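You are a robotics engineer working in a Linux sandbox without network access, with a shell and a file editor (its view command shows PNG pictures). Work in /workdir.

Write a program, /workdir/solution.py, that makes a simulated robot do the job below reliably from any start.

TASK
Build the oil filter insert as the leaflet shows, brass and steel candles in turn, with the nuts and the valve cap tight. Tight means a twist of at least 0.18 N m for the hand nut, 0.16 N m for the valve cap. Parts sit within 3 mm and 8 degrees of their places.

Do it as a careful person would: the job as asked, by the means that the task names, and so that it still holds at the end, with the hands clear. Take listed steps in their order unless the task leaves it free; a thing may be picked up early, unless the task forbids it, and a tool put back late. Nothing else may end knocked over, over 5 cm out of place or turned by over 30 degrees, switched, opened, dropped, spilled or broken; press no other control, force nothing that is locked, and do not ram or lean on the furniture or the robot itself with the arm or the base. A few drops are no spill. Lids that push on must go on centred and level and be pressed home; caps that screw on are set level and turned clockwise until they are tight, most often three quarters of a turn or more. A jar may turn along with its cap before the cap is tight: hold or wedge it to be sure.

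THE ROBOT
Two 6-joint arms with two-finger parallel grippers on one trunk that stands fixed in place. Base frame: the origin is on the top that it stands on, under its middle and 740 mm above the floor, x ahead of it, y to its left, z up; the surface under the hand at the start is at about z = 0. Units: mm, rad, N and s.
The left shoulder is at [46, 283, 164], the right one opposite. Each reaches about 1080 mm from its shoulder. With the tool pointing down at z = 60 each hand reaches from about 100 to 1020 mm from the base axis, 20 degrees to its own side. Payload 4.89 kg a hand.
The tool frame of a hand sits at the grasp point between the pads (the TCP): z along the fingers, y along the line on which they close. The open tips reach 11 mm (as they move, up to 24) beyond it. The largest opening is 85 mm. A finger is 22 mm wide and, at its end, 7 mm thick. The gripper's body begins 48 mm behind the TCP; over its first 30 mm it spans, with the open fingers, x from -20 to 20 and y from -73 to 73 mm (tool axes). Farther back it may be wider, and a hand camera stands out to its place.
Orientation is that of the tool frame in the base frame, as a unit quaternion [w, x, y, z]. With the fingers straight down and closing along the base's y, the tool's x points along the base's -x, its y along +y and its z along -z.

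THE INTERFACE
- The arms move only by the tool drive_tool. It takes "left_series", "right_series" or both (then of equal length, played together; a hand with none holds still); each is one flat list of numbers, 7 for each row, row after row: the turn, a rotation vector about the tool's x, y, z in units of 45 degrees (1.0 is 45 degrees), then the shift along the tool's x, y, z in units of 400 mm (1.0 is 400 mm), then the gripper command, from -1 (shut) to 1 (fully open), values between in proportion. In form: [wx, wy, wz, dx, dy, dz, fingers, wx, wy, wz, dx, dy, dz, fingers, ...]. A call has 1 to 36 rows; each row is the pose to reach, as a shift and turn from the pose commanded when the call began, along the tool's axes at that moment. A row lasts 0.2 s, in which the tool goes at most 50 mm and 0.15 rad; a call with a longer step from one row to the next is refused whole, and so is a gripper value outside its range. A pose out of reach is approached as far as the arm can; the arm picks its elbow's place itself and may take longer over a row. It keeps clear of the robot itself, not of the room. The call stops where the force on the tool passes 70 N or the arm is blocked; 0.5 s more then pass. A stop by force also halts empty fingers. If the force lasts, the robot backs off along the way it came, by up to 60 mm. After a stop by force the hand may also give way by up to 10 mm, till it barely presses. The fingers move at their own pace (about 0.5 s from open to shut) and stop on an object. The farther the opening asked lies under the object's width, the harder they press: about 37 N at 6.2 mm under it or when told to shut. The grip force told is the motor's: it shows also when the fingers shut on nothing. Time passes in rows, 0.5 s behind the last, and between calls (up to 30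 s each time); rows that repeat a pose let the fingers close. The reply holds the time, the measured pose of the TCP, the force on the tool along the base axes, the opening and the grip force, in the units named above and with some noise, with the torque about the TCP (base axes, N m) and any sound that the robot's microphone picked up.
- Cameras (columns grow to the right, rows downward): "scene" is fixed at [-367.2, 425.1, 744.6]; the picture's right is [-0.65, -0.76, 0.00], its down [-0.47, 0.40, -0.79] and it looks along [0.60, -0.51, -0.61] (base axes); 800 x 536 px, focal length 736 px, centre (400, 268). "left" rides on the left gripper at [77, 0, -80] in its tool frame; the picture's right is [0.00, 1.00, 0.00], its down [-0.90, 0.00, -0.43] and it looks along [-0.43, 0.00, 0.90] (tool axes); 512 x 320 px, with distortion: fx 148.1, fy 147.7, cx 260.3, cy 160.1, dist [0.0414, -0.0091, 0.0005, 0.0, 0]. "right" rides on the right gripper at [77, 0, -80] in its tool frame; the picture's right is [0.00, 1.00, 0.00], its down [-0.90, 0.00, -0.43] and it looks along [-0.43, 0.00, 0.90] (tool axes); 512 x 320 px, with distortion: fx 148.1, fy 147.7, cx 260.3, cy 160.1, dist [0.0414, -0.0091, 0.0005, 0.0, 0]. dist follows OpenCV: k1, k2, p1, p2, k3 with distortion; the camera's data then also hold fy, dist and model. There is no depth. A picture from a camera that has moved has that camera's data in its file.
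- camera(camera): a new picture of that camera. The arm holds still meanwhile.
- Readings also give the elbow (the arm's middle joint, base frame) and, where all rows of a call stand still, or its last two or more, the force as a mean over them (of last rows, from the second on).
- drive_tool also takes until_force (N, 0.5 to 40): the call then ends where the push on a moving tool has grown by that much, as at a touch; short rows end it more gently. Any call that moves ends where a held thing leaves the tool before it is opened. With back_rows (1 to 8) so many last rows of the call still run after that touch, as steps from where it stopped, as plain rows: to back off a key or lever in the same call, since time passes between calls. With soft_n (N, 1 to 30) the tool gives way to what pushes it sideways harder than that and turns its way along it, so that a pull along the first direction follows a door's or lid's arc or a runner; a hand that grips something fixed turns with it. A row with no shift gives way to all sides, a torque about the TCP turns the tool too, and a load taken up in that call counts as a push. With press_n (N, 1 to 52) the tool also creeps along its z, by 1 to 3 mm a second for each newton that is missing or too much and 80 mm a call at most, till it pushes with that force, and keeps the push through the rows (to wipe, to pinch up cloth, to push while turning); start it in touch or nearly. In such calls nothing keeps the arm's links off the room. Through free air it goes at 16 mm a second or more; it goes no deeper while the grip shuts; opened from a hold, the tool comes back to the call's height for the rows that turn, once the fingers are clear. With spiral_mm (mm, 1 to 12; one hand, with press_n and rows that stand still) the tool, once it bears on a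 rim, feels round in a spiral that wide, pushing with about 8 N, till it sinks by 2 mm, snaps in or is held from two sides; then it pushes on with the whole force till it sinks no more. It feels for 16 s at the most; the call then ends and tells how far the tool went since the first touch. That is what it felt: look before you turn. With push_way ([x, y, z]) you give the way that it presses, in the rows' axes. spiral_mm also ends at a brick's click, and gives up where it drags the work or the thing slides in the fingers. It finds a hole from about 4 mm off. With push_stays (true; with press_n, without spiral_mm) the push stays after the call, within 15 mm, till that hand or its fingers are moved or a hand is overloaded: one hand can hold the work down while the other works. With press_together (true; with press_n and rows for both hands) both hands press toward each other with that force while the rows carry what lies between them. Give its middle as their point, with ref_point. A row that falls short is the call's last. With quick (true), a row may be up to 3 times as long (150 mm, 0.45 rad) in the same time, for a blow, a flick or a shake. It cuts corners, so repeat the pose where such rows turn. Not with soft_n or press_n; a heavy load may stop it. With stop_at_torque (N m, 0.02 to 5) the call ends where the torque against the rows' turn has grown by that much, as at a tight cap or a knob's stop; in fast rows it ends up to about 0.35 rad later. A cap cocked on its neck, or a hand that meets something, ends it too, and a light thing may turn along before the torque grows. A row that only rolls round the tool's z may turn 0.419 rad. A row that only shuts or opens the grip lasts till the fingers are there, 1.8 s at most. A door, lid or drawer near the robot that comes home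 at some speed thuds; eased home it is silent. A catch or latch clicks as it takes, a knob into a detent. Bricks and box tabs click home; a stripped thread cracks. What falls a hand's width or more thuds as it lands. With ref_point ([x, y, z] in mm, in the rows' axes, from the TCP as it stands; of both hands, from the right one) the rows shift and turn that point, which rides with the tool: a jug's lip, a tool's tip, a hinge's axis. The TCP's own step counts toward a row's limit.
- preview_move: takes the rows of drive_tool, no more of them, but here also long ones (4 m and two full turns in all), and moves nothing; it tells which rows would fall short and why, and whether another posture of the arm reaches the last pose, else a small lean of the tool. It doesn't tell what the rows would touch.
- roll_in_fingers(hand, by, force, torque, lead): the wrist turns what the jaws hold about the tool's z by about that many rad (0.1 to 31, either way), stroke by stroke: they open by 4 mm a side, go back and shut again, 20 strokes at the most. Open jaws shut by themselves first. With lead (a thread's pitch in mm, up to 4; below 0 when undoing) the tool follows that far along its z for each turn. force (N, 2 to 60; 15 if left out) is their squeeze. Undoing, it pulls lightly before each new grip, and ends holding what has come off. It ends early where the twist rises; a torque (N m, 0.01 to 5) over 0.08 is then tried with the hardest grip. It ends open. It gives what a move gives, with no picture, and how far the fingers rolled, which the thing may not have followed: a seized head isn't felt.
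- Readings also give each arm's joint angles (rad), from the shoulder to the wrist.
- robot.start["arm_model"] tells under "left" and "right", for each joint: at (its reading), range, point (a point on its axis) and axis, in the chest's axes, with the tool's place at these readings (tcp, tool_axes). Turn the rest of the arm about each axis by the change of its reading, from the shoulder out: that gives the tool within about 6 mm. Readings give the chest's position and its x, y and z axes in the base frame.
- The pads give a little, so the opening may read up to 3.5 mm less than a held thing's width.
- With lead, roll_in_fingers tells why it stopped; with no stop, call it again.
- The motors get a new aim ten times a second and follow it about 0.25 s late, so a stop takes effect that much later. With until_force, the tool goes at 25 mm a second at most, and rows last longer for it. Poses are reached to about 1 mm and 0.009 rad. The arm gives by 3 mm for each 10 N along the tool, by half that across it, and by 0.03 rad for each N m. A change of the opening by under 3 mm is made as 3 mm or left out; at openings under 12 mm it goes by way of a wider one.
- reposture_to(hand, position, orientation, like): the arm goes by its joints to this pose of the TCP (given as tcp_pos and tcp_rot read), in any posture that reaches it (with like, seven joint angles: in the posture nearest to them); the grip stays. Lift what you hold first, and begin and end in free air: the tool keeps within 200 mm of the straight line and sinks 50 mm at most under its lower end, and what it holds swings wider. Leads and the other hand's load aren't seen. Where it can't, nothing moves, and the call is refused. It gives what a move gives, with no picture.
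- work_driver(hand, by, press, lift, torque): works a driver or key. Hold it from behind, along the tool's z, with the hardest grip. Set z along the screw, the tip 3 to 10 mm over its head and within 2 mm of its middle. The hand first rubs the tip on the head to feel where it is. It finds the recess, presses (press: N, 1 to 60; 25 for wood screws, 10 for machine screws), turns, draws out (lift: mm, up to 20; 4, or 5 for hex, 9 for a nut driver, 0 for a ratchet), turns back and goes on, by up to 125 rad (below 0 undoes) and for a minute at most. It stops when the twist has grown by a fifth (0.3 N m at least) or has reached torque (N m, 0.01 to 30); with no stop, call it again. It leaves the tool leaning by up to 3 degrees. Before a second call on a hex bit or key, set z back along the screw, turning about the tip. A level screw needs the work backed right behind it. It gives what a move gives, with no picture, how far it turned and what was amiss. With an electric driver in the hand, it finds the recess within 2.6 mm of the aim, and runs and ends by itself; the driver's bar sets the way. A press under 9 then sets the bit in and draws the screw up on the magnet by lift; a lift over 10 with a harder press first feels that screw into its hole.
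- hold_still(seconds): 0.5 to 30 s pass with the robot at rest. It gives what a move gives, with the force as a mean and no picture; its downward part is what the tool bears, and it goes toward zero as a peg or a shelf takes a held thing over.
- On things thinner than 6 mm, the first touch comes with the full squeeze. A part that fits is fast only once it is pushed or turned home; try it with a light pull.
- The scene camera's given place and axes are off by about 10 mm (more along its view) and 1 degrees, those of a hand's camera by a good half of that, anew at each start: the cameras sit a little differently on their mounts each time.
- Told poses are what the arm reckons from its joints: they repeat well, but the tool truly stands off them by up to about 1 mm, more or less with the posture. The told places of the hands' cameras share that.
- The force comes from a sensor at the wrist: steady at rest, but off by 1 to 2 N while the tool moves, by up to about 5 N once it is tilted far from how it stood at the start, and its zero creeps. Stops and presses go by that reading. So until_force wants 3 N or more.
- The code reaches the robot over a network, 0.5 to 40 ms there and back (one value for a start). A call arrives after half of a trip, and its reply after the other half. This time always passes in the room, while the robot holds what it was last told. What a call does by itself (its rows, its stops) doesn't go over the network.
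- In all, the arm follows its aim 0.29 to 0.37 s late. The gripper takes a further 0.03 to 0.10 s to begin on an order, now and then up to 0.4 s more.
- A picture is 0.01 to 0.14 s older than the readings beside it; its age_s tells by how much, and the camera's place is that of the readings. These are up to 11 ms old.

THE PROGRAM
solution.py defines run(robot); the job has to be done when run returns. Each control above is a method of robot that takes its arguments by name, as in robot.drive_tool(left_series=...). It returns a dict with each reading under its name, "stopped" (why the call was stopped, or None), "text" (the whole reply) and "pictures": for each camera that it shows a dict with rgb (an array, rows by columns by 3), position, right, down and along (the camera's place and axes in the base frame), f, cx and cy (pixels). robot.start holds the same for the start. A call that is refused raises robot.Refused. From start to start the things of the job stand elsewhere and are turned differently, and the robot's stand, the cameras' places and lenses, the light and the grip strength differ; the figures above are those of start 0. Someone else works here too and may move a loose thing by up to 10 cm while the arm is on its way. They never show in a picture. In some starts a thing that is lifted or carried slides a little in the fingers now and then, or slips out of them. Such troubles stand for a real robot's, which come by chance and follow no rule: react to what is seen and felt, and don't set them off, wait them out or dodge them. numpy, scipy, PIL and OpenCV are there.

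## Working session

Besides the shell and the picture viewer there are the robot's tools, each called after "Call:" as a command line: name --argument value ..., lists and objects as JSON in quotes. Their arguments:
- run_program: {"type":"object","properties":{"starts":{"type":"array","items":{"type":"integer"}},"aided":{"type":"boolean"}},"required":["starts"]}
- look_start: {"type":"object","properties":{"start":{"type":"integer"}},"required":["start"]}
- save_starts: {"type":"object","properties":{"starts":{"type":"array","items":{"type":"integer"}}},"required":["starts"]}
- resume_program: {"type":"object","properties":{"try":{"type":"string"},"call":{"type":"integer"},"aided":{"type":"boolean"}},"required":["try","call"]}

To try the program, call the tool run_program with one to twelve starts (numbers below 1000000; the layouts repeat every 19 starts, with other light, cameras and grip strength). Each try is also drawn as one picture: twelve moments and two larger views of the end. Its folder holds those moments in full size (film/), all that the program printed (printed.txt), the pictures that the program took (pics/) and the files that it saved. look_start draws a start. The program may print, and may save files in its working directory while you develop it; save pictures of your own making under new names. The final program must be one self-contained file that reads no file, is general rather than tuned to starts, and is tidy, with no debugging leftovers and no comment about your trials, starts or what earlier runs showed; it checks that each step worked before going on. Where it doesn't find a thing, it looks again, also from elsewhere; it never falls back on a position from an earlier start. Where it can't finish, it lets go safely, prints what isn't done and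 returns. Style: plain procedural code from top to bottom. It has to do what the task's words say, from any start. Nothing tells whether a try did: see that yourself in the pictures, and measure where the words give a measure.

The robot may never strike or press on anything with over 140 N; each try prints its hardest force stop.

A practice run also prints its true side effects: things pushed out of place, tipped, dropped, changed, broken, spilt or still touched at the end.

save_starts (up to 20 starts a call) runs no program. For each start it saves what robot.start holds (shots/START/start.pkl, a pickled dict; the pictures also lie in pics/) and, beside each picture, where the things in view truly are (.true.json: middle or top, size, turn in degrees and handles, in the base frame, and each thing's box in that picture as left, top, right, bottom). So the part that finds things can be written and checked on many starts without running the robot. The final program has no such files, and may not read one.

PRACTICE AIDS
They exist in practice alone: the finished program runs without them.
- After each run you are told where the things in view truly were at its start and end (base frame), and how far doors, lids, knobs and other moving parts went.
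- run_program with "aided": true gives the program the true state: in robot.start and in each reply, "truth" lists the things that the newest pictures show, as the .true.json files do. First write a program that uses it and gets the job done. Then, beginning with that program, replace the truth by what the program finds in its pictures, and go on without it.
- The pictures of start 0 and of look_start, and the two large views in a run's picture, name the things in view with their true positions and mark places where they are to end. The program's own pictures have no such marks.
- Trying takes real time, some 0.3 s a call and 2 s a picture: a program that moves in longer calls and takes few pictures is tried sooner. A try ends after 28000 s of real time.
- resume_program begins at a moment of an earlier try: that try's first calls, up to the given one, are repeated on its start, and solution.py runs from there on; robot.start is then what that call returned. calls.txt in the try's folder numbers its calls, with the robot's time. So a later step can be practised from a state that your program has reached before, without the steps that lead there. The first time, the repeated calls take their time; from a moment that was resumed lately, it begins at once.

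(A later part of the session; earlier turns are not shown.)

Call:
run_program --starts '[0]'

```text
start 0: the program ran to its end; ended at 447 s after 310 calls; force stops 0; side effects: none; picture: runs/009_start0/film.png
truly, at the start (base frame, mm): filter base middle [309.0, -119.0, 63.0], turned -96.0 degrees; magnet core middle [448.0, -292.0, 35.0], turned 142.0 degrees; brass filter candle middle [232.0, 3.0, 50.0], turned -91.0 degrees; steel filter candle middle [307.0, -290.0, 50.0], turned -99.0 degrees; brass filter candle middle [312.0, 20.0, 50.0], turned -65.0 degrees; steel filter candle middle [244.0, -238.0, 50.0], turned -105.0 degrees; brass filter candle middle [401.0, -8.0, 50.0], turned -94.0 degrees; steel filter candle middle [378.0, -308.0, 50.0], turned -68.0 degrees; spacer tube middle [508.0, -26.0, 39.0], turned -118.0 degrees; thick washer middle [455.0, -104.0, 16.0], turned -93.0 degrees; spacer tube middle [300.0, 65.0, 39.0], turned -61.0 degrees; thick washer middle [452.0, -159.0, 16.0], turned -93.0 degrees; spacer tube middle [325.0, 232.0, 39.0], turned -96.0 degrees; thick washer middle [449.0, -213.0, 16.0], turned -93.0 degrees; filter top plate middle [256.0, -448.0, 17.0], turned 154.0 degrees; valve poppet middle [186.0, 13.0, 8.0], turned -67.0 degrees
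truly, at the end (base frame, mm): filter base middle [310.0, -119.0, 63.0], turned -96.0 degrees; magnet core middle [310.0, -119.0, 45.0], turned 154.0 degrees; brass filter candle middle [314.0, -175.0, 60.0], turned 29.0 degrees; steel filter candle middle [349.0, -159.0, 60.0], turned 13.0 degrees; brass filter candle middle [356.0, -87.0, 60.0], turned -19.0 degrees; steel filter candle middle [325.0, -65.0, 60.0], turned -159.0 degrees; brass filter candle middle [259.0, -95.0, 60.0], turned -92.0 degrees; steel filter candle middle [246.0, -123.0, 65.0], turned -112.0 degrees; spacer tube middle [286.0, -69.0, 61.0], turned -79.0 degrees; thick washer middle [455.0, -104.0, 16.0], turned -93.0 degrees; spacer tube middle [278.0, -164.0, 61.0], turned -74.0 degrees; thick washer middle [452.0, -159.0, 16.0], turned -93.0 degrees; spacer tube middle [366.0, -124.0, 61.0], turned 158.0 degrees; thick washer middle [449.0, -213.0, 16.0], turned -93.0 degrees; filter top plate middle [256.0, -448.0, 17.0], turned 154.0 degrees; valve poppet middle [186.0, 13.0, 8.0], turned -67.0 degrees
```

```bash
cd /workdir && ls && wc -l src/*.py dev/*.py && cat runs/009_start0/log.txt | head -150
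```

```text
build.sh
dev
pics
runs
shots
solution.py
src
start0
   87 src/10_head.py
  208 src/20_camera.py
   60 src/30_base.py
  113 src/40_parts.py
  222 src/50_motion.py
   46 src/60_survey.py
  122 src/70_pick.py
  133 src/80_place.py
   25 src/90_run.py
   27 dev/common0.py
   47 dev/fit.py
   16 dev/geo.py
   22 dev/m1.py
   16 dev/off.py
   48 dev/survey_collect.py
    8 dev/t1.py
   15 dev/t2.py
   13 dev/t_cal.py
   12 dev/t_det.py
   36 dev/tail.py
    6 dev/truth.py
    1 dev/x.py
 1283 total
[40] calibrated left [ 309.76 -119.1   114.56] 0.77 [-3.93 -0.36  0.43  0.18  0.38  1.17]
[77] calibrated right [ 310.76 -118.39  114.33] 0.77 [-2.41 -4.46 -0.93 -0.78 -0.18  0.64]
[77] found [('plate', array([ 257., -448.]), np.float64(0.92)), ('nut', array([228., 147.]), np.float64(0.88)), ('spacer', array([326., 232.]), np.float64(0.82)), ('spacer', array([300.,  65.]), np.float64(0.82)), ('nut', array([369., 154.]), np.float64(0.78)), ('spacer', array([509., -26.]), np.float64(0.75)), ('nut', array([483., 100.]), np.float64(0.75)), ('poppet', array([188.,  14.]), np.float64(0.69)), ('spring', array([ 75., 114.]), np.float64(0.67)), ('brass candle', array([234.,   4.]), np.float64(0.65)), ('magnet', array([ 449., -292.]), np.float64(0.61)), ('brass candle', array([313.,  20.]), np.float64(0.6)), ('steel candle', array([ 245., -237.]), np.float64(0.6)), ('brass candle', array([402.,  -8.]), np.float64(0.6)), ('steel candle', array([ 308., -290.]), np.float64(0.59)), ('washer', array([ 449., -213.]), np.float64(0.59)), ('cap', array([173., -98.]), np.float64(0.58)), ('steel candle', array([ 379., -307.]), np.float64(0.58)), ('washer', array([ 455., -104.]), np.float64(0.57)), ('washer', array([ 452., -158.]), np.float64(0.54))]
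[77] == checkpoint cp0.pkl clock 88.30 real 76
[78] grasp magnet [ 448.65 -292.24] right -21 38.00 gap 30.10 refused 0
[80]  hover [-0.13  0.54] 0.70
[82]  over [-0.17 -0.15] 0.51
[84]  shut 25.60 37.10 [ 0.1   0.04 72.1 ]
[86]   held [ 0.75  0.72  0.81 -0.21 -0.77  0.  ] [ 0.12  0.92 72.9 ] 0.70
[86]  lifted 25.60 [0.0, 0.0, -2.2] 0.70
[87] place magnet None -10 gap 4.20
[89]   held [ 0.1   0.31  0.2   0.   -0.23  0.  ] [-0.01  1.22 73.1 ] 0.59
[89]   filter [ 0.1  -0.21  0.04] 0.79
[91]   held [-0.03  0.15 -0.23 -0.15 -0.39  0.  ] [-0.41  1.51 72.87] 0.51
[91]   filter [-0.22  0.23 -0.03] 0.74
[92]   off [ 1.02 -0.17  3.03]
[93]   first [ 0.47 -0.16 10.23] [0.1, 0.2, -1.7]
[97]   filter [ 0.15  0.18 -0.01] 0.78
[97] == checkpoint cp1.pkl clock 126.80 real 101
[98] grasp brass candle [401.85  -8.02] right -4 34.00 gap 38.40 refused 0
[100]  hover [-1.11  0.31] 0.62
[102]  over [-0.99  0.12] 0.56
[104]  shut 22.00 37.00 [ 0.31  0.28 93.  ]
[106]   held [-0.36  0.66 -0.35 -0.14 -0.5   0.  ] [-0.7   0.85 92.65] 0.61
[106]  lifted 22.00 [-0.3, -0.1, -0.6] 0.61
[107] place brass candle 40 -2 gap 7.40
[109]   held [ 0.3   0.51 -0.21  0.31  0.34  0.  ] [ 0.04  0.96 92.45] 0.64
[109]   filter [ 0.15 -0.48 -0.12] 0.71
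[111]   held [ 0.21 -0.08 -0.5   0.11  2.28  0.  ] [ 3.21  0.73 91.88] 0.57
[111]   filter [-0.32  0.29  0.07] 0.80
[112]   off [0.79 0.14 2.77]
[113] stop right [259.38 -94.88 101.93  -1.9   -2.47  -0.05] [260.2 -94.8 115. ] stopped in row 5 (right hand): the force on the tool changed by as much as was asked; the commanded pose now lies on the row's line, as far along as the tool got [-0.1, -0.2, 0.9]
[113]   first [ 1.09  0.24 23.07] [-0.1, -0.2, 0.9]
[114]   spiral stopped in row 3 (right hand): it sank and bears again, or is held from two sides; the commanded pose is now the measured one stopped in row 3 (right hand): it sank and bears again, or is held from two sides; the commanded pose is now the measured one [-2.7  -0.02 11.06] [-0.3, 0.1, 1.0] 153.20
[118]   filter [ 0.02 -0.1   0.08] 0.77
[118] == checkpoint cp2.pkl clock 157.10 real 128
[119] grasp brass candle [233.61   3.8 ] right 1 34.00 gap 29.60 refused 0
[121]  hover [ 0.16 -0.08] 0.65
[123]  over [-0.14 -0.01] 0.67
[125]  shut 22.00 36.30 [ 0.73  0.49 93.4 ]
[127]   held [ 0.43  0.65  0.25 -0.08  0.38  0.  ] [ 1.67  0.76 93.64] 0.52
[127]  lifted 22.00 [-0.3, -0.3, -0.5] 0.52
[128] place brass candle 160 122 gap 8.30
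[130]   held [ 0.06  0.3   0.33  0.09 -0.3   0.  ] [ 1.33  0.94 93.98] 0.53
[130]   filter [ 0.28 -0.11 -0.  ] 0.70
[132]   held [ 0.42  0.12 -0.11  0.18  0.99  0.  ] [ 3.07  0.83 93.84] 0.51
[132]   filter [-0.07 -0.03 -0.24] 0.68
[133]   off [-0.47  0.33  3.12]
[134] stop right [ 314.87 -173.38  103.88  121.88   -1.3     0.16] [ 314.3 -173.1  115.3] stopped in row 6 (right hand): the force on the tool changed by as much as was asked; the commanded pose now lies on the row's line, as far along as the tool got [0.0, -0.1, 1.1]
[134]   first [-0.77  0.23 21.42] [0.0, -0.1, 1.1]
[135]   spiral stopped in row 3 (right hand): it sank and bears again, or is held from two sides; the commanded pose is now the measured one stopped in row 3 (right hand): it sank and bears again, or is held from two sides; the commanded pose is now the measured one [-0.58 -1.75  9.05] [0.0, -0.2, 1.3] 191.70
[139]   filter [0.04 0.07 0.22] 0.70
[139] == checkpoint cp3.pkl clock 195.70 real 162
[140] grasp brass candle [312.62  20.01] right 105 34.00 gap 30.30 refused 0
[142]  hover [0.59 0.8 ] 0.71
[144]  over [ 0.25 -0.08] 0.72
[146]  shut 21.60 36.90 [-0.   0.3 93.6]
[148]   held [ 0.75  0.69 -0.17 -0.5   0.7   0.  ] [ 1.67  1.35 93.43] 0.64
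[148]  lifted 21.60 [-0.1, -0.3, -0.6] 0.64
[149] place brass candle 280 151 gap 7.00
[151]   held [ 0.5   0.21  0.42 -0.04  0.08  0.  ] [ 2.27  1.61 93.84] 0.66
[151]   filter [ 0.09  0.13 -0.11] 0.79
[153]   held [ 0.27  0.04 -0.15  0.04  0.25  0.  ] [ 2.88  1.59 93.68] 0.58
[153]   filter [-0.2  -0.15 -0.  ] 0.61
[154]   off [0.1  0.53 3.27]
[155] stop right [356.59 -85.77 103.73 150.93  -1.12   0.43] [356.6 -85.3 115.7] stopped in row 6 (right hand): the force on the tool changed by as much as was asked; the commanded pose now lies on the row's line, as far along as the tool got [0.0, 0.0, 1.3]
[155]   first [ 0.1   0.43 21.97] [0.0, 0.0, 1.3]
[156]   spiral stopped in row 3 (right hand): it sank and bears again, or is held from two sides; the commanded pose is now the measured one stopped in row 3 (right hand): it sank and bears again, or is held from two sides; the commanded pose is now the measured one [-0.52 -2.2   9.69] [-0.4, -0.8, 0.9] 219.10
[160]   filter [0.02 0.06 0.22] 0.56
[160] == checkpoint cp4.pkl clock 223.00 real 186
[161] grasp steel candle [ 379.26 -306.76] right -4 34.00 gap 43.60 refused 0
[163]  hover [-1.77 -0.23] 0.47
[165]  over [ 2.29 -0.29] 0.71
[167]  shut 22.00 37.00 [ 0.12 -0.09 93.8 ]
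[169]   held [1.41 0.61 0.75 0.08 0.2  0.  ] [ 1.8   0.49 94.55] 0.68
[169]  lifted 22.00 [0.3, -0.4, -0.9] 0.68
[170] place steel candle 80 -57 gap 10.10
[172]   held [ 0.6   0.27 -0.36  0.01 -0.03  0.  ] [ 2.35  0.76 94.18] 0.59
[172]   filter [ 0.39 -0.24 -0.28] 0.78
[174]   held [ 0.75  0.09 -0.63  0.35  2.14  0.  ] [ 5.95  0.39 93.41] 0.62
[174]   filter [-0.27  0.59  0.07] 0.62
[175]   off [0.47 0.64 2.95]
[176] stop right [ 257.03 -134.54  103.57  -56.81   -2.2    -0.43] [ 257.3 -134.3  115.7] stopped in row 5 (right hand): the force on the tool changed by as much as was asked; the commanded pose now lies on the row's line, as far along as the tool got [-0.4, -0.1, 0.9]
[176]   first [ 0.67  0.84 22.15] [-0.4, -0.1, 0.9]
[177]   spiral None chest axes: [[1.0, 0.0, 0.0001], [0.0, 1.0, 0.0], [-0.0001, 0.0, 1.0]] [ 0.81  0.48 21.45] [-6.5, 0.2, 9.8] 261.50
[178] stop right [ 258.8  -134.4   102.05  -57.9    -1.69   -0.02] [ 258.8 -135.   115.2] stopped in row 3 (right hand): the force on the tool changed by as much as was asked; the commanded pose now lies on the row's line, as far along as the tool got [-2.8, 0.3, 1.4]
[178]   second [ 0.92  0.18 21.66] [-2.8, 0.3, 1.4]
[182]   filter [ 0.15 -0.22 -0.04] 0.62
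[182] == checkpoint cp5.pkl clock 266.40 real 224
[183] grasp steel candle [ 307.92 -289.62] right -51 34.00 gap 33.30 refused 0
[185]  hover [0.27 0.12] 0.55
[187]  over [0.04 0.28] 0.52
[189]  shut 22.00 36.90 [ 1.13 -0.76 93.79]
[191]   held [ 0.54  0.75 -0.05  0.38 -0.14  0.  ] [ 1.49  0.25 93.75] 0.50
[191]  lifted 22.00 [-0.1, 0.1, -1.0] 0.50
[192] place steel candle 200 62 gap 9.90
[194]   held [ 0.13  0.13 -0.21  0.18  0.15  0.  ] [ 1.81  0.14 93.53] 0.55
[194]   filter [-0.33 -0.02  0.13] 0.79
[196]   held [ 0.07  0.04 -0.    0.54  1.05  0.  ] [ 3.27 -0.54 93.48] 0.37
[196]   filter [-0.49  0.44 -0.03] 0.68
[197]   off [0.28 0.   3.37]
[198] stop right [ 351.   -157.8   103.53   62.12   -1.42   -1.14] [ 351.4 -157.7  115.5] stopped in row 6 (right hand): the force on the tool changed by as much as was asked; the commanded pose now lies on the row's line, as far along as the tool got [-0.3, -0.3, 1.3]
[198]   first [ 0.58  0.   21.97] [-0.3, -0.3, 1.3]
[199]   spiral stopped in row 3 (right hand): it sank and bears again, or is held from two sides; the commanded pose is now the measured one stopped in row 3 (right hand): it sank and bears again, or is held from two sides; the commanded pose is now the measured one [-0.36 -1.57 10.16] [-0.4, -0.5, 1.1] 295.30
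[203]   filter [ 0.18 -0.53 -0.07] 0.64
[203] == checkpoint cp6.pkl clock 299.20 real 252
[209] grasp steel candle [ 245.37 -236.94] right 24 34.00 gap 35.20 refused 3
[211]  hover [-0.17  0.11] 0.58
[213]  over [0.04 0.06] 0.68
[215]  shut 21.60 36.80 [ 0.32 -0.59 93.3 ]
[217]   held [ 0.88  0.65  0.6  -0.03  0.26  0.  ] [ 1.55  0.69 93.89] 0.45
[217]  lifted 21.60 [0.3, -0.1, -0.5] 0.45
[218] place steel candle 320 -34 gap 9.60
[220]   held [ 0.68  0.08 -0.29  0.04 -0.27  0.  ] [ 1.87  0.72 93.61] 0.54
[220]   filter [ 0.68 -0.38  0.17] 0.72
[222]   held [ 1.21  0.01 -0.63  0.21  1.75  0.  ] [ 5.4   0.45 92.88] 0.63
[222]   filter [-0.39  0.77 -0.16] 0.69
[223]   off [-0.36  0.18  2.91]
[224] stop right [327.2  -66.45 103.   -34.22  -1.9   -0.42] [327.2 -66.6 115.4] stopped in row 5 (right hand): the force on the tool changed by as much as was asked; the commanded pose now lies on the row's line, as far along as the tool got [-0.4, -0.1, 0.7]
[224]   first [-0.56 -0.12 22.41] [-0.4, -0.1, 0.7]
[225]   spiral stopped in row 3 (right hand): it sank and bears again, or is held from two sides; the commanded pose is now the measured one stopped in row 3 (right hand): it sank and bears again, or is held from two sides; the commanded pose is now the measured one [-3.15  0.49 10.1 ] [0.1, -0.1, 0.4] 340.20
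[229]   filter [ 0.18 -0.36  0.33] 0.60
[229] == checkpoint cp7.pkl clock 344.10 real 293
[230] grasp spacer [509.16 -26.46] right -32 30.00 gap 36.90 refused 0
[232]  hover [-0.19  0.55] 0.83
[234]  over [0.3  0.17] 0.82
[236]  shut 18.00 36.60 [ 0.16  0.27 79.7 ]
[238]   held [ 0.82  0.86  0.19  0.21 -0.36  0.  ] [ 0.58  0.64 79.89] 0.74
[238]  lifted 18.00 [-0.4, -0.2, -0.4] 0.74
[239] place spacer 0 -1 gap 7.10
[241]   held [ 0.3   0.02 -0.05  0.41  0.05  0.  ] [ 0.94  0.22 79.84] 0.61
[241]   filter [ 0.25  0.58 -0.44] 0.43
[242]   off [0.11 0.23 3.07]
[243]   first [ -0.71  -0.18 115.37] [-1.3, -1.4, 0.6]
[244] stop right [289.56 -67.74  99.46  -1.33   0.28  -0.51] [287.9 -68.3 138.9] stopped in row 16 (right hand): the force on the tool changed by as much as was asked; the commanded pose now lies on the row's line, as far along as the tool got [-5.0, -1.3, -1.7]
[244]   second [-2.23 -0.78 59.08] [-5.0, -1.3, -1.7]
[248]   filter [-0.62 -0.45  0.15] 0.53
[248] == checkpoint cp8.pkl clock 368.40 real 315
[249] grasp spacer [299.89  65.04] right -1 30.00 gap 54.60 refused 0
[251]  hover [1.76 1.36] 0.79
[253]  over [-1.07 -0.01] 0.79
[255]  shut 18.00 36.70 [ 0.12 -0.79 80.5 ]
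[257]   held [ 1.18  0.51  0.38  0.03 -0.23  0.  ] [ 1.05  0.48 80.87] 0.71
[257]  lifted 18.00 [-0.3, -0.5, -0.3] 0.71
[258] place spacer 120 -14 gap 9.00
[260]   held [ 0.34  0.29 -0.31  0.05 -0.39  0.  ] [ 0.97  0.71 80.56] 0.71
[260]   filter [ 0.66  0.05 -0.25] 0.43
[261]   off [ 0.86 -0.08  3.06]
[262]   first [  0.35  -0.04 114.95] [-0.3, -0.3, 0.2]
[263]   second [-1.    0.03 21.96] [-4.3, 1.2, 3.8]
```

```bash
cd /workdir && cat src/10_head.py src/20_camera.py src/30_base.py
```

```text
"""Build the lube oil filter insert of the leaflet with two arms, guided by the hand cameras and by touch.

Lengths are in mm, forces in N and yaws in degrees, all in the base frame unless a name says otherwise.
"""
import cv2
import numpy as np
from scipy.ndimage import distance_transform_edt
from scipy.optimize import least_squares
from scipy.spatial.transform import Rotation

SIDE = {"left": 1.0, "right": -1.0}

# The filter base.
RIM, DECK, RING, STUD_TOP = 76.0, 22.0, 56.0, 127.0
PLATE, STUD_HOLE, TIP_HOLE = 6.0, 4.5, 6.0
SURE = 0.33
SAFE = 150.0        # nothing of the job stands higher than this

# The loose parts: how many, outer radius, full height, height of the top face and the circles on that face.
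KINDS = {
    "plate": dict(count=1, radius=76.0, height=34.0, face=6.0, grip=-2.5, rings=(76.2,)),
    "magnet": dict(count=1, radius=13.0, height=70.0, face=70.0, grip=22.0, rings=(12.7,)),
    "brass candle": dict(count=3, radius=11.0, height=99.0, face=89.5, grip=20.0, rings=(10.9,)),
    "steel candle": dict(count=3, radius=11.0, height=99.0, face=89.5, grip=20.0, rings=(10.9,)),
    "spacer": dict(count=3, radius=9.0, height=78.0, face=78.0, grip=22.0, rings=(8.8, 4.3), bore=True),
    "washer": dict(count=3, radius=11.0, height=4.0, face=4.0, grip=5.0, rings=(11.0, 4.2), bore=True, rest=14.0),
    "nut": dict(count=3, radius=13.0, height=14.0, face=14.0, grip=11.0, rings=(12.7, 4.1), bore=True),
    "poppet": dict(count=1, radius=8.0, height=16.0, face=16.0, grip=7.0, rings=(8.0,)),
    "spring": dict(count=1, radius=8.0, height=20.0, face=20.0, grip=8.0, rings=(7.8, 4.8), bore=True),
    "cap": dict(count=1, radius=16.0, height=24.0, face=24.0, grip=16.0, rings=(16.0,)),
}

# The height of each part's foot when it is home, and where it first meets its socket or stud.
SEATS = {"magnet": 12.0, "brass candle": 10.5, "steel candle": 10.5, "spacer": 22.0, "plate": 100.0,
         "washer": 106.0, "nut": 110.0, "poppet": 106.0, "spring": 122.0, "cap": 122.0}
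MOUTHS = {"magnet": 22.0, "brass candle": 22.0, "steel candle": 22.0, "spacer": 127.0, "plate": 127.0,
          "washer": 127.0, "nut": 127.0, "poppet": 134.0, "spring": 134.0, "cap": 134.0}
LOWEST = {}

# The leaflet's order. The angles count anticlockwise from a stud; None is the middle.
STEPS = [("magnet", None)]
for part_kind, first in (("brass candle", 40), ("steel candle", 80), ("spacer", 0)):
    STEPS += [(part_kind, first + 120 * k) for k in range(3)]
STEPS += [("plate", None)] + [(part_kind, 120 * k) for part_kind in ("washer", "nut") for k in range(3)]
STEPS += [("poppet", None), ("spring", None), ("cap", None)]

now = {}            # the newest readings
aim = {}            # each hand's commanded place, axes, yaw and opening
mount = {}          # each camera's told pose in its tool frame
job = {"base": None, "loose": [], "built": [], "rack": [], "room": None, "hand": None, "held": None}
calibration = {hand: np.zeros(6) for hand in SIDE}   # each camera's offset from that: mm and 0.01 rad


def ramp(value, low, high):
    """0 at low, 1 at high and beyond."""
    return np.clip((value - low) / (high - low), 0, 1)


def heading(degrees):
    return np.array([np.cos(np.radians(degrees)), np.sin(np.radians(degrees))])


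def upright(yaw):
    """Tool axes with the fingers straight down; the camera looks along the yaw."""
    cos, sin = heading(yaw)
    return np.array([[-cos, -sin, 0], [-sin, cos, 0], [0, 0, -1.0]])


def tool_pose(hand):
    w, x, y, z = now[hand + "_tcp_rot"]
    return np.array(now[hand + "_tcp_pos"], float), Rotation.from_quat([x, y, z, w]).as_matrix()


def fingertip(width):
    """How far the tips reach beyond the TCP at an opening."""
    return np.interp(width, (0, 17, 25, 34, 51, 70, 85), (24.3, 24.1, 23.7, 23.0, 20.7, 16.2, 10.8))


def gripper_boxes(width):
    """The pads, finger links and palm as convex bodies: their corners in the tool frame."""
    tip, half = fingertip(width), width / 2
    levels = [((tip, 11, half, half + 7.5), (tip - 38, 11, half, half + 9)),
              ((tip - 20, 7, half + 5, half + 9), (tip - 45, 9, half + 2, half + 22)),
              ((tip - 38, 14, half - 1, half + 16), (-48, 20, 0.3 * half + 10, 0.3 * half + 60)),
              ((-48, 20, 0, 0.3 * half + 60), (-70, 20, 0, 0.3 * half + 60))]
    return [np.array([(sx * depth, side * y, z) for z, depth, *ys in level for y in ys for sx in (-1, 1)])
            for level in levels for side in (-1, 1)]

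# ---------------------------------------------------------------- pictures

def make_view(hand, picture, width):
    """Turn a hand camera's picture into a view: told pose, lens, and the pixels that the gripper leaves free."""
    u, _, vt = np.linalg.svd(np.array([picture["right"], picture["down"], picture["along"]], float).T)
    rgb = picture["rgb"].astype(np.float32)
    view = {"hand": hand, "told": (np.array(picture["position"], float), u @ vt),
            "lens": (picture["f"], picture.get("fy", picture["f"]), picture["cx"], picture["cy"]),
            "dist": picture.get("dist", [0] * 5), "rgb": cv2.GaussianBlur(rgb, (0, 0), 0.6),
            "tone": cv2.GaussianBlur(16 * np.sqrt(rgb + 10), (0, 0), 0.5)}
    if hand not in mount:
        place, axes = tool_pose(hand)
        mount[hand] = (axes.T @ (view["told"][0] - place), axes.T @ view["told"][1])
    axes = view["told"][1] @ mount[hand][1].T
    view["tool"] = (view["told"][0] - axes @ mount[hand][0], axes)
    view["width"] = width
    mask_gripper(view)
    return view


def mask_gripper(view):
    free = np.zeros(view["rgb"].shape[:2], np.uint8)
    free[3:-3, 3:-3] = 1
    place, axes = view["tool"]
    for box in gripper_boxes(view["width"]):
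        corners = project(view, place + box @ axes.T)
        cv2.fillConvexPoly(free, cv2.convexHull(np.clip(corners, -2000, 2000).round().astype(np.int32)), 0)
    view["free"] = cv2.erode(free, np.ones((3, 3), np.uint8)).astype(np.float32)


def eye(view):
    """The camera's true place and axes: the told ones, corrected by the calibration."""
    place, axes = view["told"]
    shift = view.get("trial", calibration[view["hand"]])
    return place + axes @ shift[:3], axes @ cv2.Rodrigues(shift[3:] / 100)[0]


def project(view, points):
    place, axes = eye(view)
    q = (points - place) @ axes
    depth = np.maximum(q[..., 2], 1.0)
    x, y = q[..., 0] / depth, q[..., 1] / depth
    k1, k2, p1, p2, k3 = view["dist"]
    fx, fy, cx, cy = view["lens"]
    r2 = np.minimum(x * x + y * y, 4.5)
    gain = 1 + r2 * (k1 + r2 * (k2 + r2 * k3))
    return np.stack([fx * (x * gain + 2 * p1 * x * y + p2 * (r2 + 2 * x * x)) + cx,
                     fy * (y * gain + p1 * (r2 + 2 * y * y) + 2 * p2 * x * y) + cy], -1)


def sample(image, pixels, how=cv2.INTER_LINEAR):
    """Image values at a list or a grid of pixels; zero outside the image."""
    grid = np.clip(pixels, -99, 9999).astype(np.float32)
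    if grid.ndim == 2:
        return cv2.remap(image, grid[:, None], None, how)[:, 0]
    return cv2.remap(image, grid, None, how)


def colour_shares(rgb):
    """How red, yellow, green and blue each pixel is, from 0 to 1, and how light, as a logarithm."""
    r, g, b = (np.log(np.maximum(rgb[..., k], 0) + 8) for k in range(3))
    return {"red": ramp(r - g, 0.4, 0.7), "yellow": ramp(g - b, 0.2, 0.5) * ramp(r - g, -0.1, 0.05),
            "green": ramp(np.minimum(g - r, g - b), 0.04, 0.14), "blue": ramp(b - r, 0.08, 0.24) * ramp(b - g, 0.02, 0.1),
            "light": (r + g) / 2 - 4.5}


# ---------------------------------------------------------------- fitting outlines to edges

def circle(centre, radius, count, axes=np.eye(3)):
    """Points of a circle and their tangents, side by side in one array."""
    angle = np.arange(count) * 2 * np.pi / count
    cos, sin = np.cos(angle)[:, None], np.sin(angle)[:, None]
    return np.hstack([centre + radius * (cos * axes[:, 0] + sin * axes[:, 1]), cos * axes[:, 1] - sin * axes[:, 0]])


def hidden(points, place, solids):
    """Which points lie behind one of the upright cylinders (x, y, radius, foot, top), seen from a place."""
    behind = np.zeros(len(points), bool)
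    ray = place - points
    for x, y, radius, foot, top in solids:
        first = np.maximum((foot - points[:, 2]) / ray[:, 2], 0)
        last = (top - points[:, 2]) / ray[:, 2]
        start = points[:, :2] - (x, y)
        nearest = np.clip(-(start * ray[:, :2]).sum(1) / (ray[:, :2] ** 2).sum(1).clip(1e-9), first, last)
        behind |= (last > first) & (np.hypot(*(start + nearest[:, None] * ray[:, :2]).T) < radius)
    return behind


def find_edges(view, pixels, normals, reach):
    """For each pixel: how far along its normal the best edge lies, and how clear that edge is (0 to 1)."""
    steps = np.arange(-reach - 0.75, reach + 0.76, 0.25)
    line = pixels[:, None] + steps[:, None] * normals[:, None]
    aside = 0.8 * normals[:, None, ::-1] * (-1, 1)
    strips = [sample(view["tone"], line + k * aside, cv2.INTER_CUBIC) for k in (-1, 0, 1)]
    tone = sum(strips) / 3
    slope = np.linalg.norm(tone[:, 4:] - tone[:, :-4], axis=2)
    steps = steps[2:-2]
    rows = np.arange(len(pixels))
    best = np.argmax(slope[:, 1:-1] * np.exp(-0.5 * (steps[1:-1] / reach) ** 2), 1) + 1
    before, peak, after = slope[rows, best - 1], slope[rows, best], slope[rows, best + 1]
    offset = steps[best] + 0.25 * np.clip(0.5 * (before - after) / np.minimum(before - 2 * peak + after, -1e-6), -1, 1)
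    across = np.linalg.norm(strips[2][rows, best + 2] - strips[0][rows, best + 2], axis=1) / 1.6
    return offset, np.clip((peak - across - 3) / 12, 0, 1)


def fit(views, outline, start, spread, reaches=(3, 2, 1.5, 1.2), solids=()):
    """Move the numbers in start until outline(numbers, view) lies on the edges in the views.

    outline gives points with tangents and a weight for each; spread says how far each number may be off.
    Returns the numbers and the share of the visible outline that found its edge.
    """
    start, spread = np.array(start, float), np.array(spread, float)
    numbers = start.copy()
    loose = np.nonzero(spread)[0]
    stiffness = np.diag((0.5 / spread[loose]) ** 2)
    support = 0.0
    for reach in reaches:
        slopes, offsets, weights, visible = [], [], [], []
        for view in views:
            line, weight = outline(numbers, view)
            pixels = project(view, line[:, :3])
            tangents = project(view, line[:, :3] + 0.1 * line[:, 3:]) - pixels
            normals = tangents[:, ::-1] * (-1, 1) / np.linalg.norm(tangents, axis=1, keepdims=True).clip(1e-9)
            weight = weight * (sample(view["free"], pixels) > 0.99) * ~hidden(line[:, :3], eye(view)[0], solids)
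            offset, clarity = find_edges(view, pixels, normals, reach)
            columns = []
            for k in loose:
                moved = outline(numbers + 0.01 * np.eye(len(numbers))[k], view)[0]
                columns.append(((project(view, moved[:, :3]) - pixels) * normals).sum(1) / 0.01)
            slopes.append(np.stack(columns, 1))
            offsets.append(offset)
            weights.append(weight * clarity)
            visible.append(weight)
        slope, offset, weight = np.vstack(slopes), np.concatenate(offsets), np.concatenate(weights)
        step = np.zeros(len(loose))
        for k in range(8):
            trust = weight / (1 + ((offset - slope @ step) / (reach * max(0.2, 0.6 - 0.1 * k))) ** 2)
            step = np.linalg.solve(slope.T @ (slope * trust[:, None]) + stiffness,
                                   slope.T @ (trust * offset) + stiffness @ (start - numbers)[loose])
        numbers[loose] += step
        support = (weight * (abs(offset - slope @ step) < 0.6)).sum() / max(np.concatenate(visible).sum(), 12)
    return numbers, support


# ---------------------------------------------------------------- top-down maps

def make_grid(middle, half, cell):
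    xs, ys = (np.arange(m - h, m + h + 0.01, cell) for m, h in zip(middle, np.broadcast_to(half, 2)))
    return np.stack(np.meshgrid(xs, ys, indexing="ij"), -1)


def level_maps(views, grid, height):
    """Lay the views on the level plane at this height and average them.

    Only what truly lies at this height agrees between views. Gives the edge directions (as cosine and sine
    of twice their angle), the colour shares and how well each cell is seen.
    """
    cell = grid[1, 0, 0] - grid[0, 0, 0]
    names = ("cos", "sin", "red", "yellow", "green", "blue", "light")
    total = {name: np.zeros(grid.shape[:2], np.float32) for name in names}
    seen = np.zeros(grid.shape[:2], np.float32)
    for view in views:
        place = eye(view)[0]
        inside = [np.nonzero(abs(axis - at) < 1.5 * (place[2] - height))[0]
                  for axis, at in ((grid[:, 0, 0], place[0]), (grid[0, :, 1], place[1]))]
        if min(map(len, inside)) < 5:
            continue
        window = tuple(slice(index[0], index[-1] + 1) for index in inside)
        points = np.dstack([grid[window], np.full(grid[window].shape[:2], height)]).astype(np.float32)
        pixels = project(view, points)
        distance = np.linalg.norm(points - place, axis=2)
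        weight = (sample(view["free"], pixels) > 0.99) * (200 / distance) ** 2 * ((place[2] - height) / distance) ** 2
        tone = sample(view["tone"], pixels, cv2.INTER_CUBIC)
        dx, dy = cv2.Scharr(tone, -1, 0, 1) / 32, cv2.Scharr(tone, -1, 1, 0) / 32
        xx, yy, xy = (dx * dx).sum(2), (dy * dy).sum(2), (dx * dy).sum(2)
        scale = weight / (xx + yy + (7 * cell * view["lens"][0] / distance) ** 2)
        total["cos"][window] += (xx - yy) * scale
        total["sin"][window] += 2 * xy * scale
        for name, share in colour_shares(sample(view["rgb"], pixels)).items():
            total[name][window] += share * weight
        seen[window] += weight
    maps = {name: value / (seen + 0.01) for name, value in total.items()}
    maps["seen"], maps["cell"] = seen, cell
    return maps


def ring_score(maps, radius):
    """For each cell: how well a circle of this radius round it lies on edges."""
    half = int(radius / maps["cell"]) + 3
    x, y = np.mgrid[-half:half + 1, -half:half + 1] * maps["cell"]
    ring = np.exp(-0.5 * ((np.hypot(x, y) - radius) / (0.6 * maps["cell"])) ** 2)
    twice = 2 * np.arctan2(y, x)
    return sum(cv2.filter2D(maps[name], -1, (ring * wave(twice) / ring.sum()).astype(np.float32),
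                            borderType=cv2.BORDER_CONSTANT) for name, wave in (("cos", np.cos), ("sin", np.sin)))


def band_mean(maps, name, inner, outer):
    """For each cell: the mean of a map between two radii round it."""
    half = int(outer / maps["cell"]) + 1
    radius = np.hypot(*np.mgrid[-half:half + 1, -half:half + 1]) * maps["cell"]
    band = ((radius >= inner) & (radius <= outer)).astype(np.float32)
    return cv2.filter2D(maps[name], -1, band / band.sum(), borderType=cv2.BORDER_REPLICATE)


def best_cell(score, grid):
    index = np.unravel_index(np.argmax(score), score.shape)
    return grid[index], float(score[index])

# ---------------------------------------------------------------- the base and the cameras' calibration

def on_ring(pose, degrees):
    """The place on the ring of studs and sockets that lies so far round from the first stud."""
    return pose[:2] + RING * heading(pose[2] + degrees)


def base_outline(pose, view=None):
    """The base's rim, socket rims and stud tops; pose is x, y and the yaw of a stud."""
    rings = [circle(np.r_[pose[:2], DECK], RIM, 100), circle(np.r_[pose[:2], DECK], 13.4, 24)]
    for degrees in range(0, 360, 40):
        if degrees % 120:
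            rings.append(circle(np.r_[on_ring(pose, degrees), DECK], 11.25, 24))
        else:
            rings.append(circle(np.r_[on_ring(pose, degrees), STUD_TOP], 2.85, 14))
    line = np.vstack(rings)
    return line, np.ones(len(line))


def pattern_yaw(score, grid, middle, radius, places):
    """The yaw, from 0 to 120, at which holes at these angles on a ring round the middle score best."""
    yaws = np.arange(0, 120, 1.0)
    spots = middle + radius * np.moveaxis(heading(yaws[:, None] + places), 0, -1)
    cells = (spots - grid[0, 0]) / (grid[1, 0, 0] - grid[0, 0, 0])
    return yaws, sample(score, cells[..., ::-1]).mean(1)


def spot_base(views, middle, half):
    """The empty base's pose within a window of the table, and how well it fits."""
    grid = make_grid(middle, np.add(half, RIM + 5), 1.5)
    maps = level_maps(views, grid, DECK)
    place, _ = best_cell(ring_score(maps, RIM) + 2 * band_mean(maps, "green", 0, RIM), grid)
    yaws, score = pattern_yaw(ring_score(maps, 11.25), grid, place, RING, np.array([40, 80, 160, 200, 280, 320]))
    return fit(views, base_outline, np.r_[place, yaws[np.argmax(score)]], (9, 9, 9), (4, 3, 2, 1.5))


def calibrate(views, rough):
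    """Find a hand camera's true mounting from views of the base at several yaws and heights."""
    hand = views[0]["hand"]

    def outline(numbers, view):
        view["trial"] = numbers[3:]
        return base_outline(numbers[:3])

    singles = [spot_base([view], rough, 40)[0] for view in views]
    for pose in singles:
        pose[2] = singles[0][2] + (pose[2] - singles[0][2] + 60) % 120 - 60
    spots = [project(view, base_outline(pose)[0][:, :3]) for view, pose in zip(views, singles)]

    def misses(numbers):
        gaps = [project(view, outline(numbers, view)[0][:, :3]) - spot for view, spot in zip(views, spots)]
        return np.r_[np.ravel(gaps), numbers[3:] * (1, 1, 1, 6, 6, 6)]

    numbers = least_squares(misses, np.r_[np.median(singles, 0), calibration[hand]], loss="soft_l1").x
    numbers, support = fit(views, outline, numbers, (9, 9, 9, 9, 9, 9, 2, 2, 2), (4, 3, 2, 2, 1.5, 1.2, 1.2))
    calibration[hand] = numbers[3:]
    for view in views:
        del view["trial"]
    return numbers[:3], support
```

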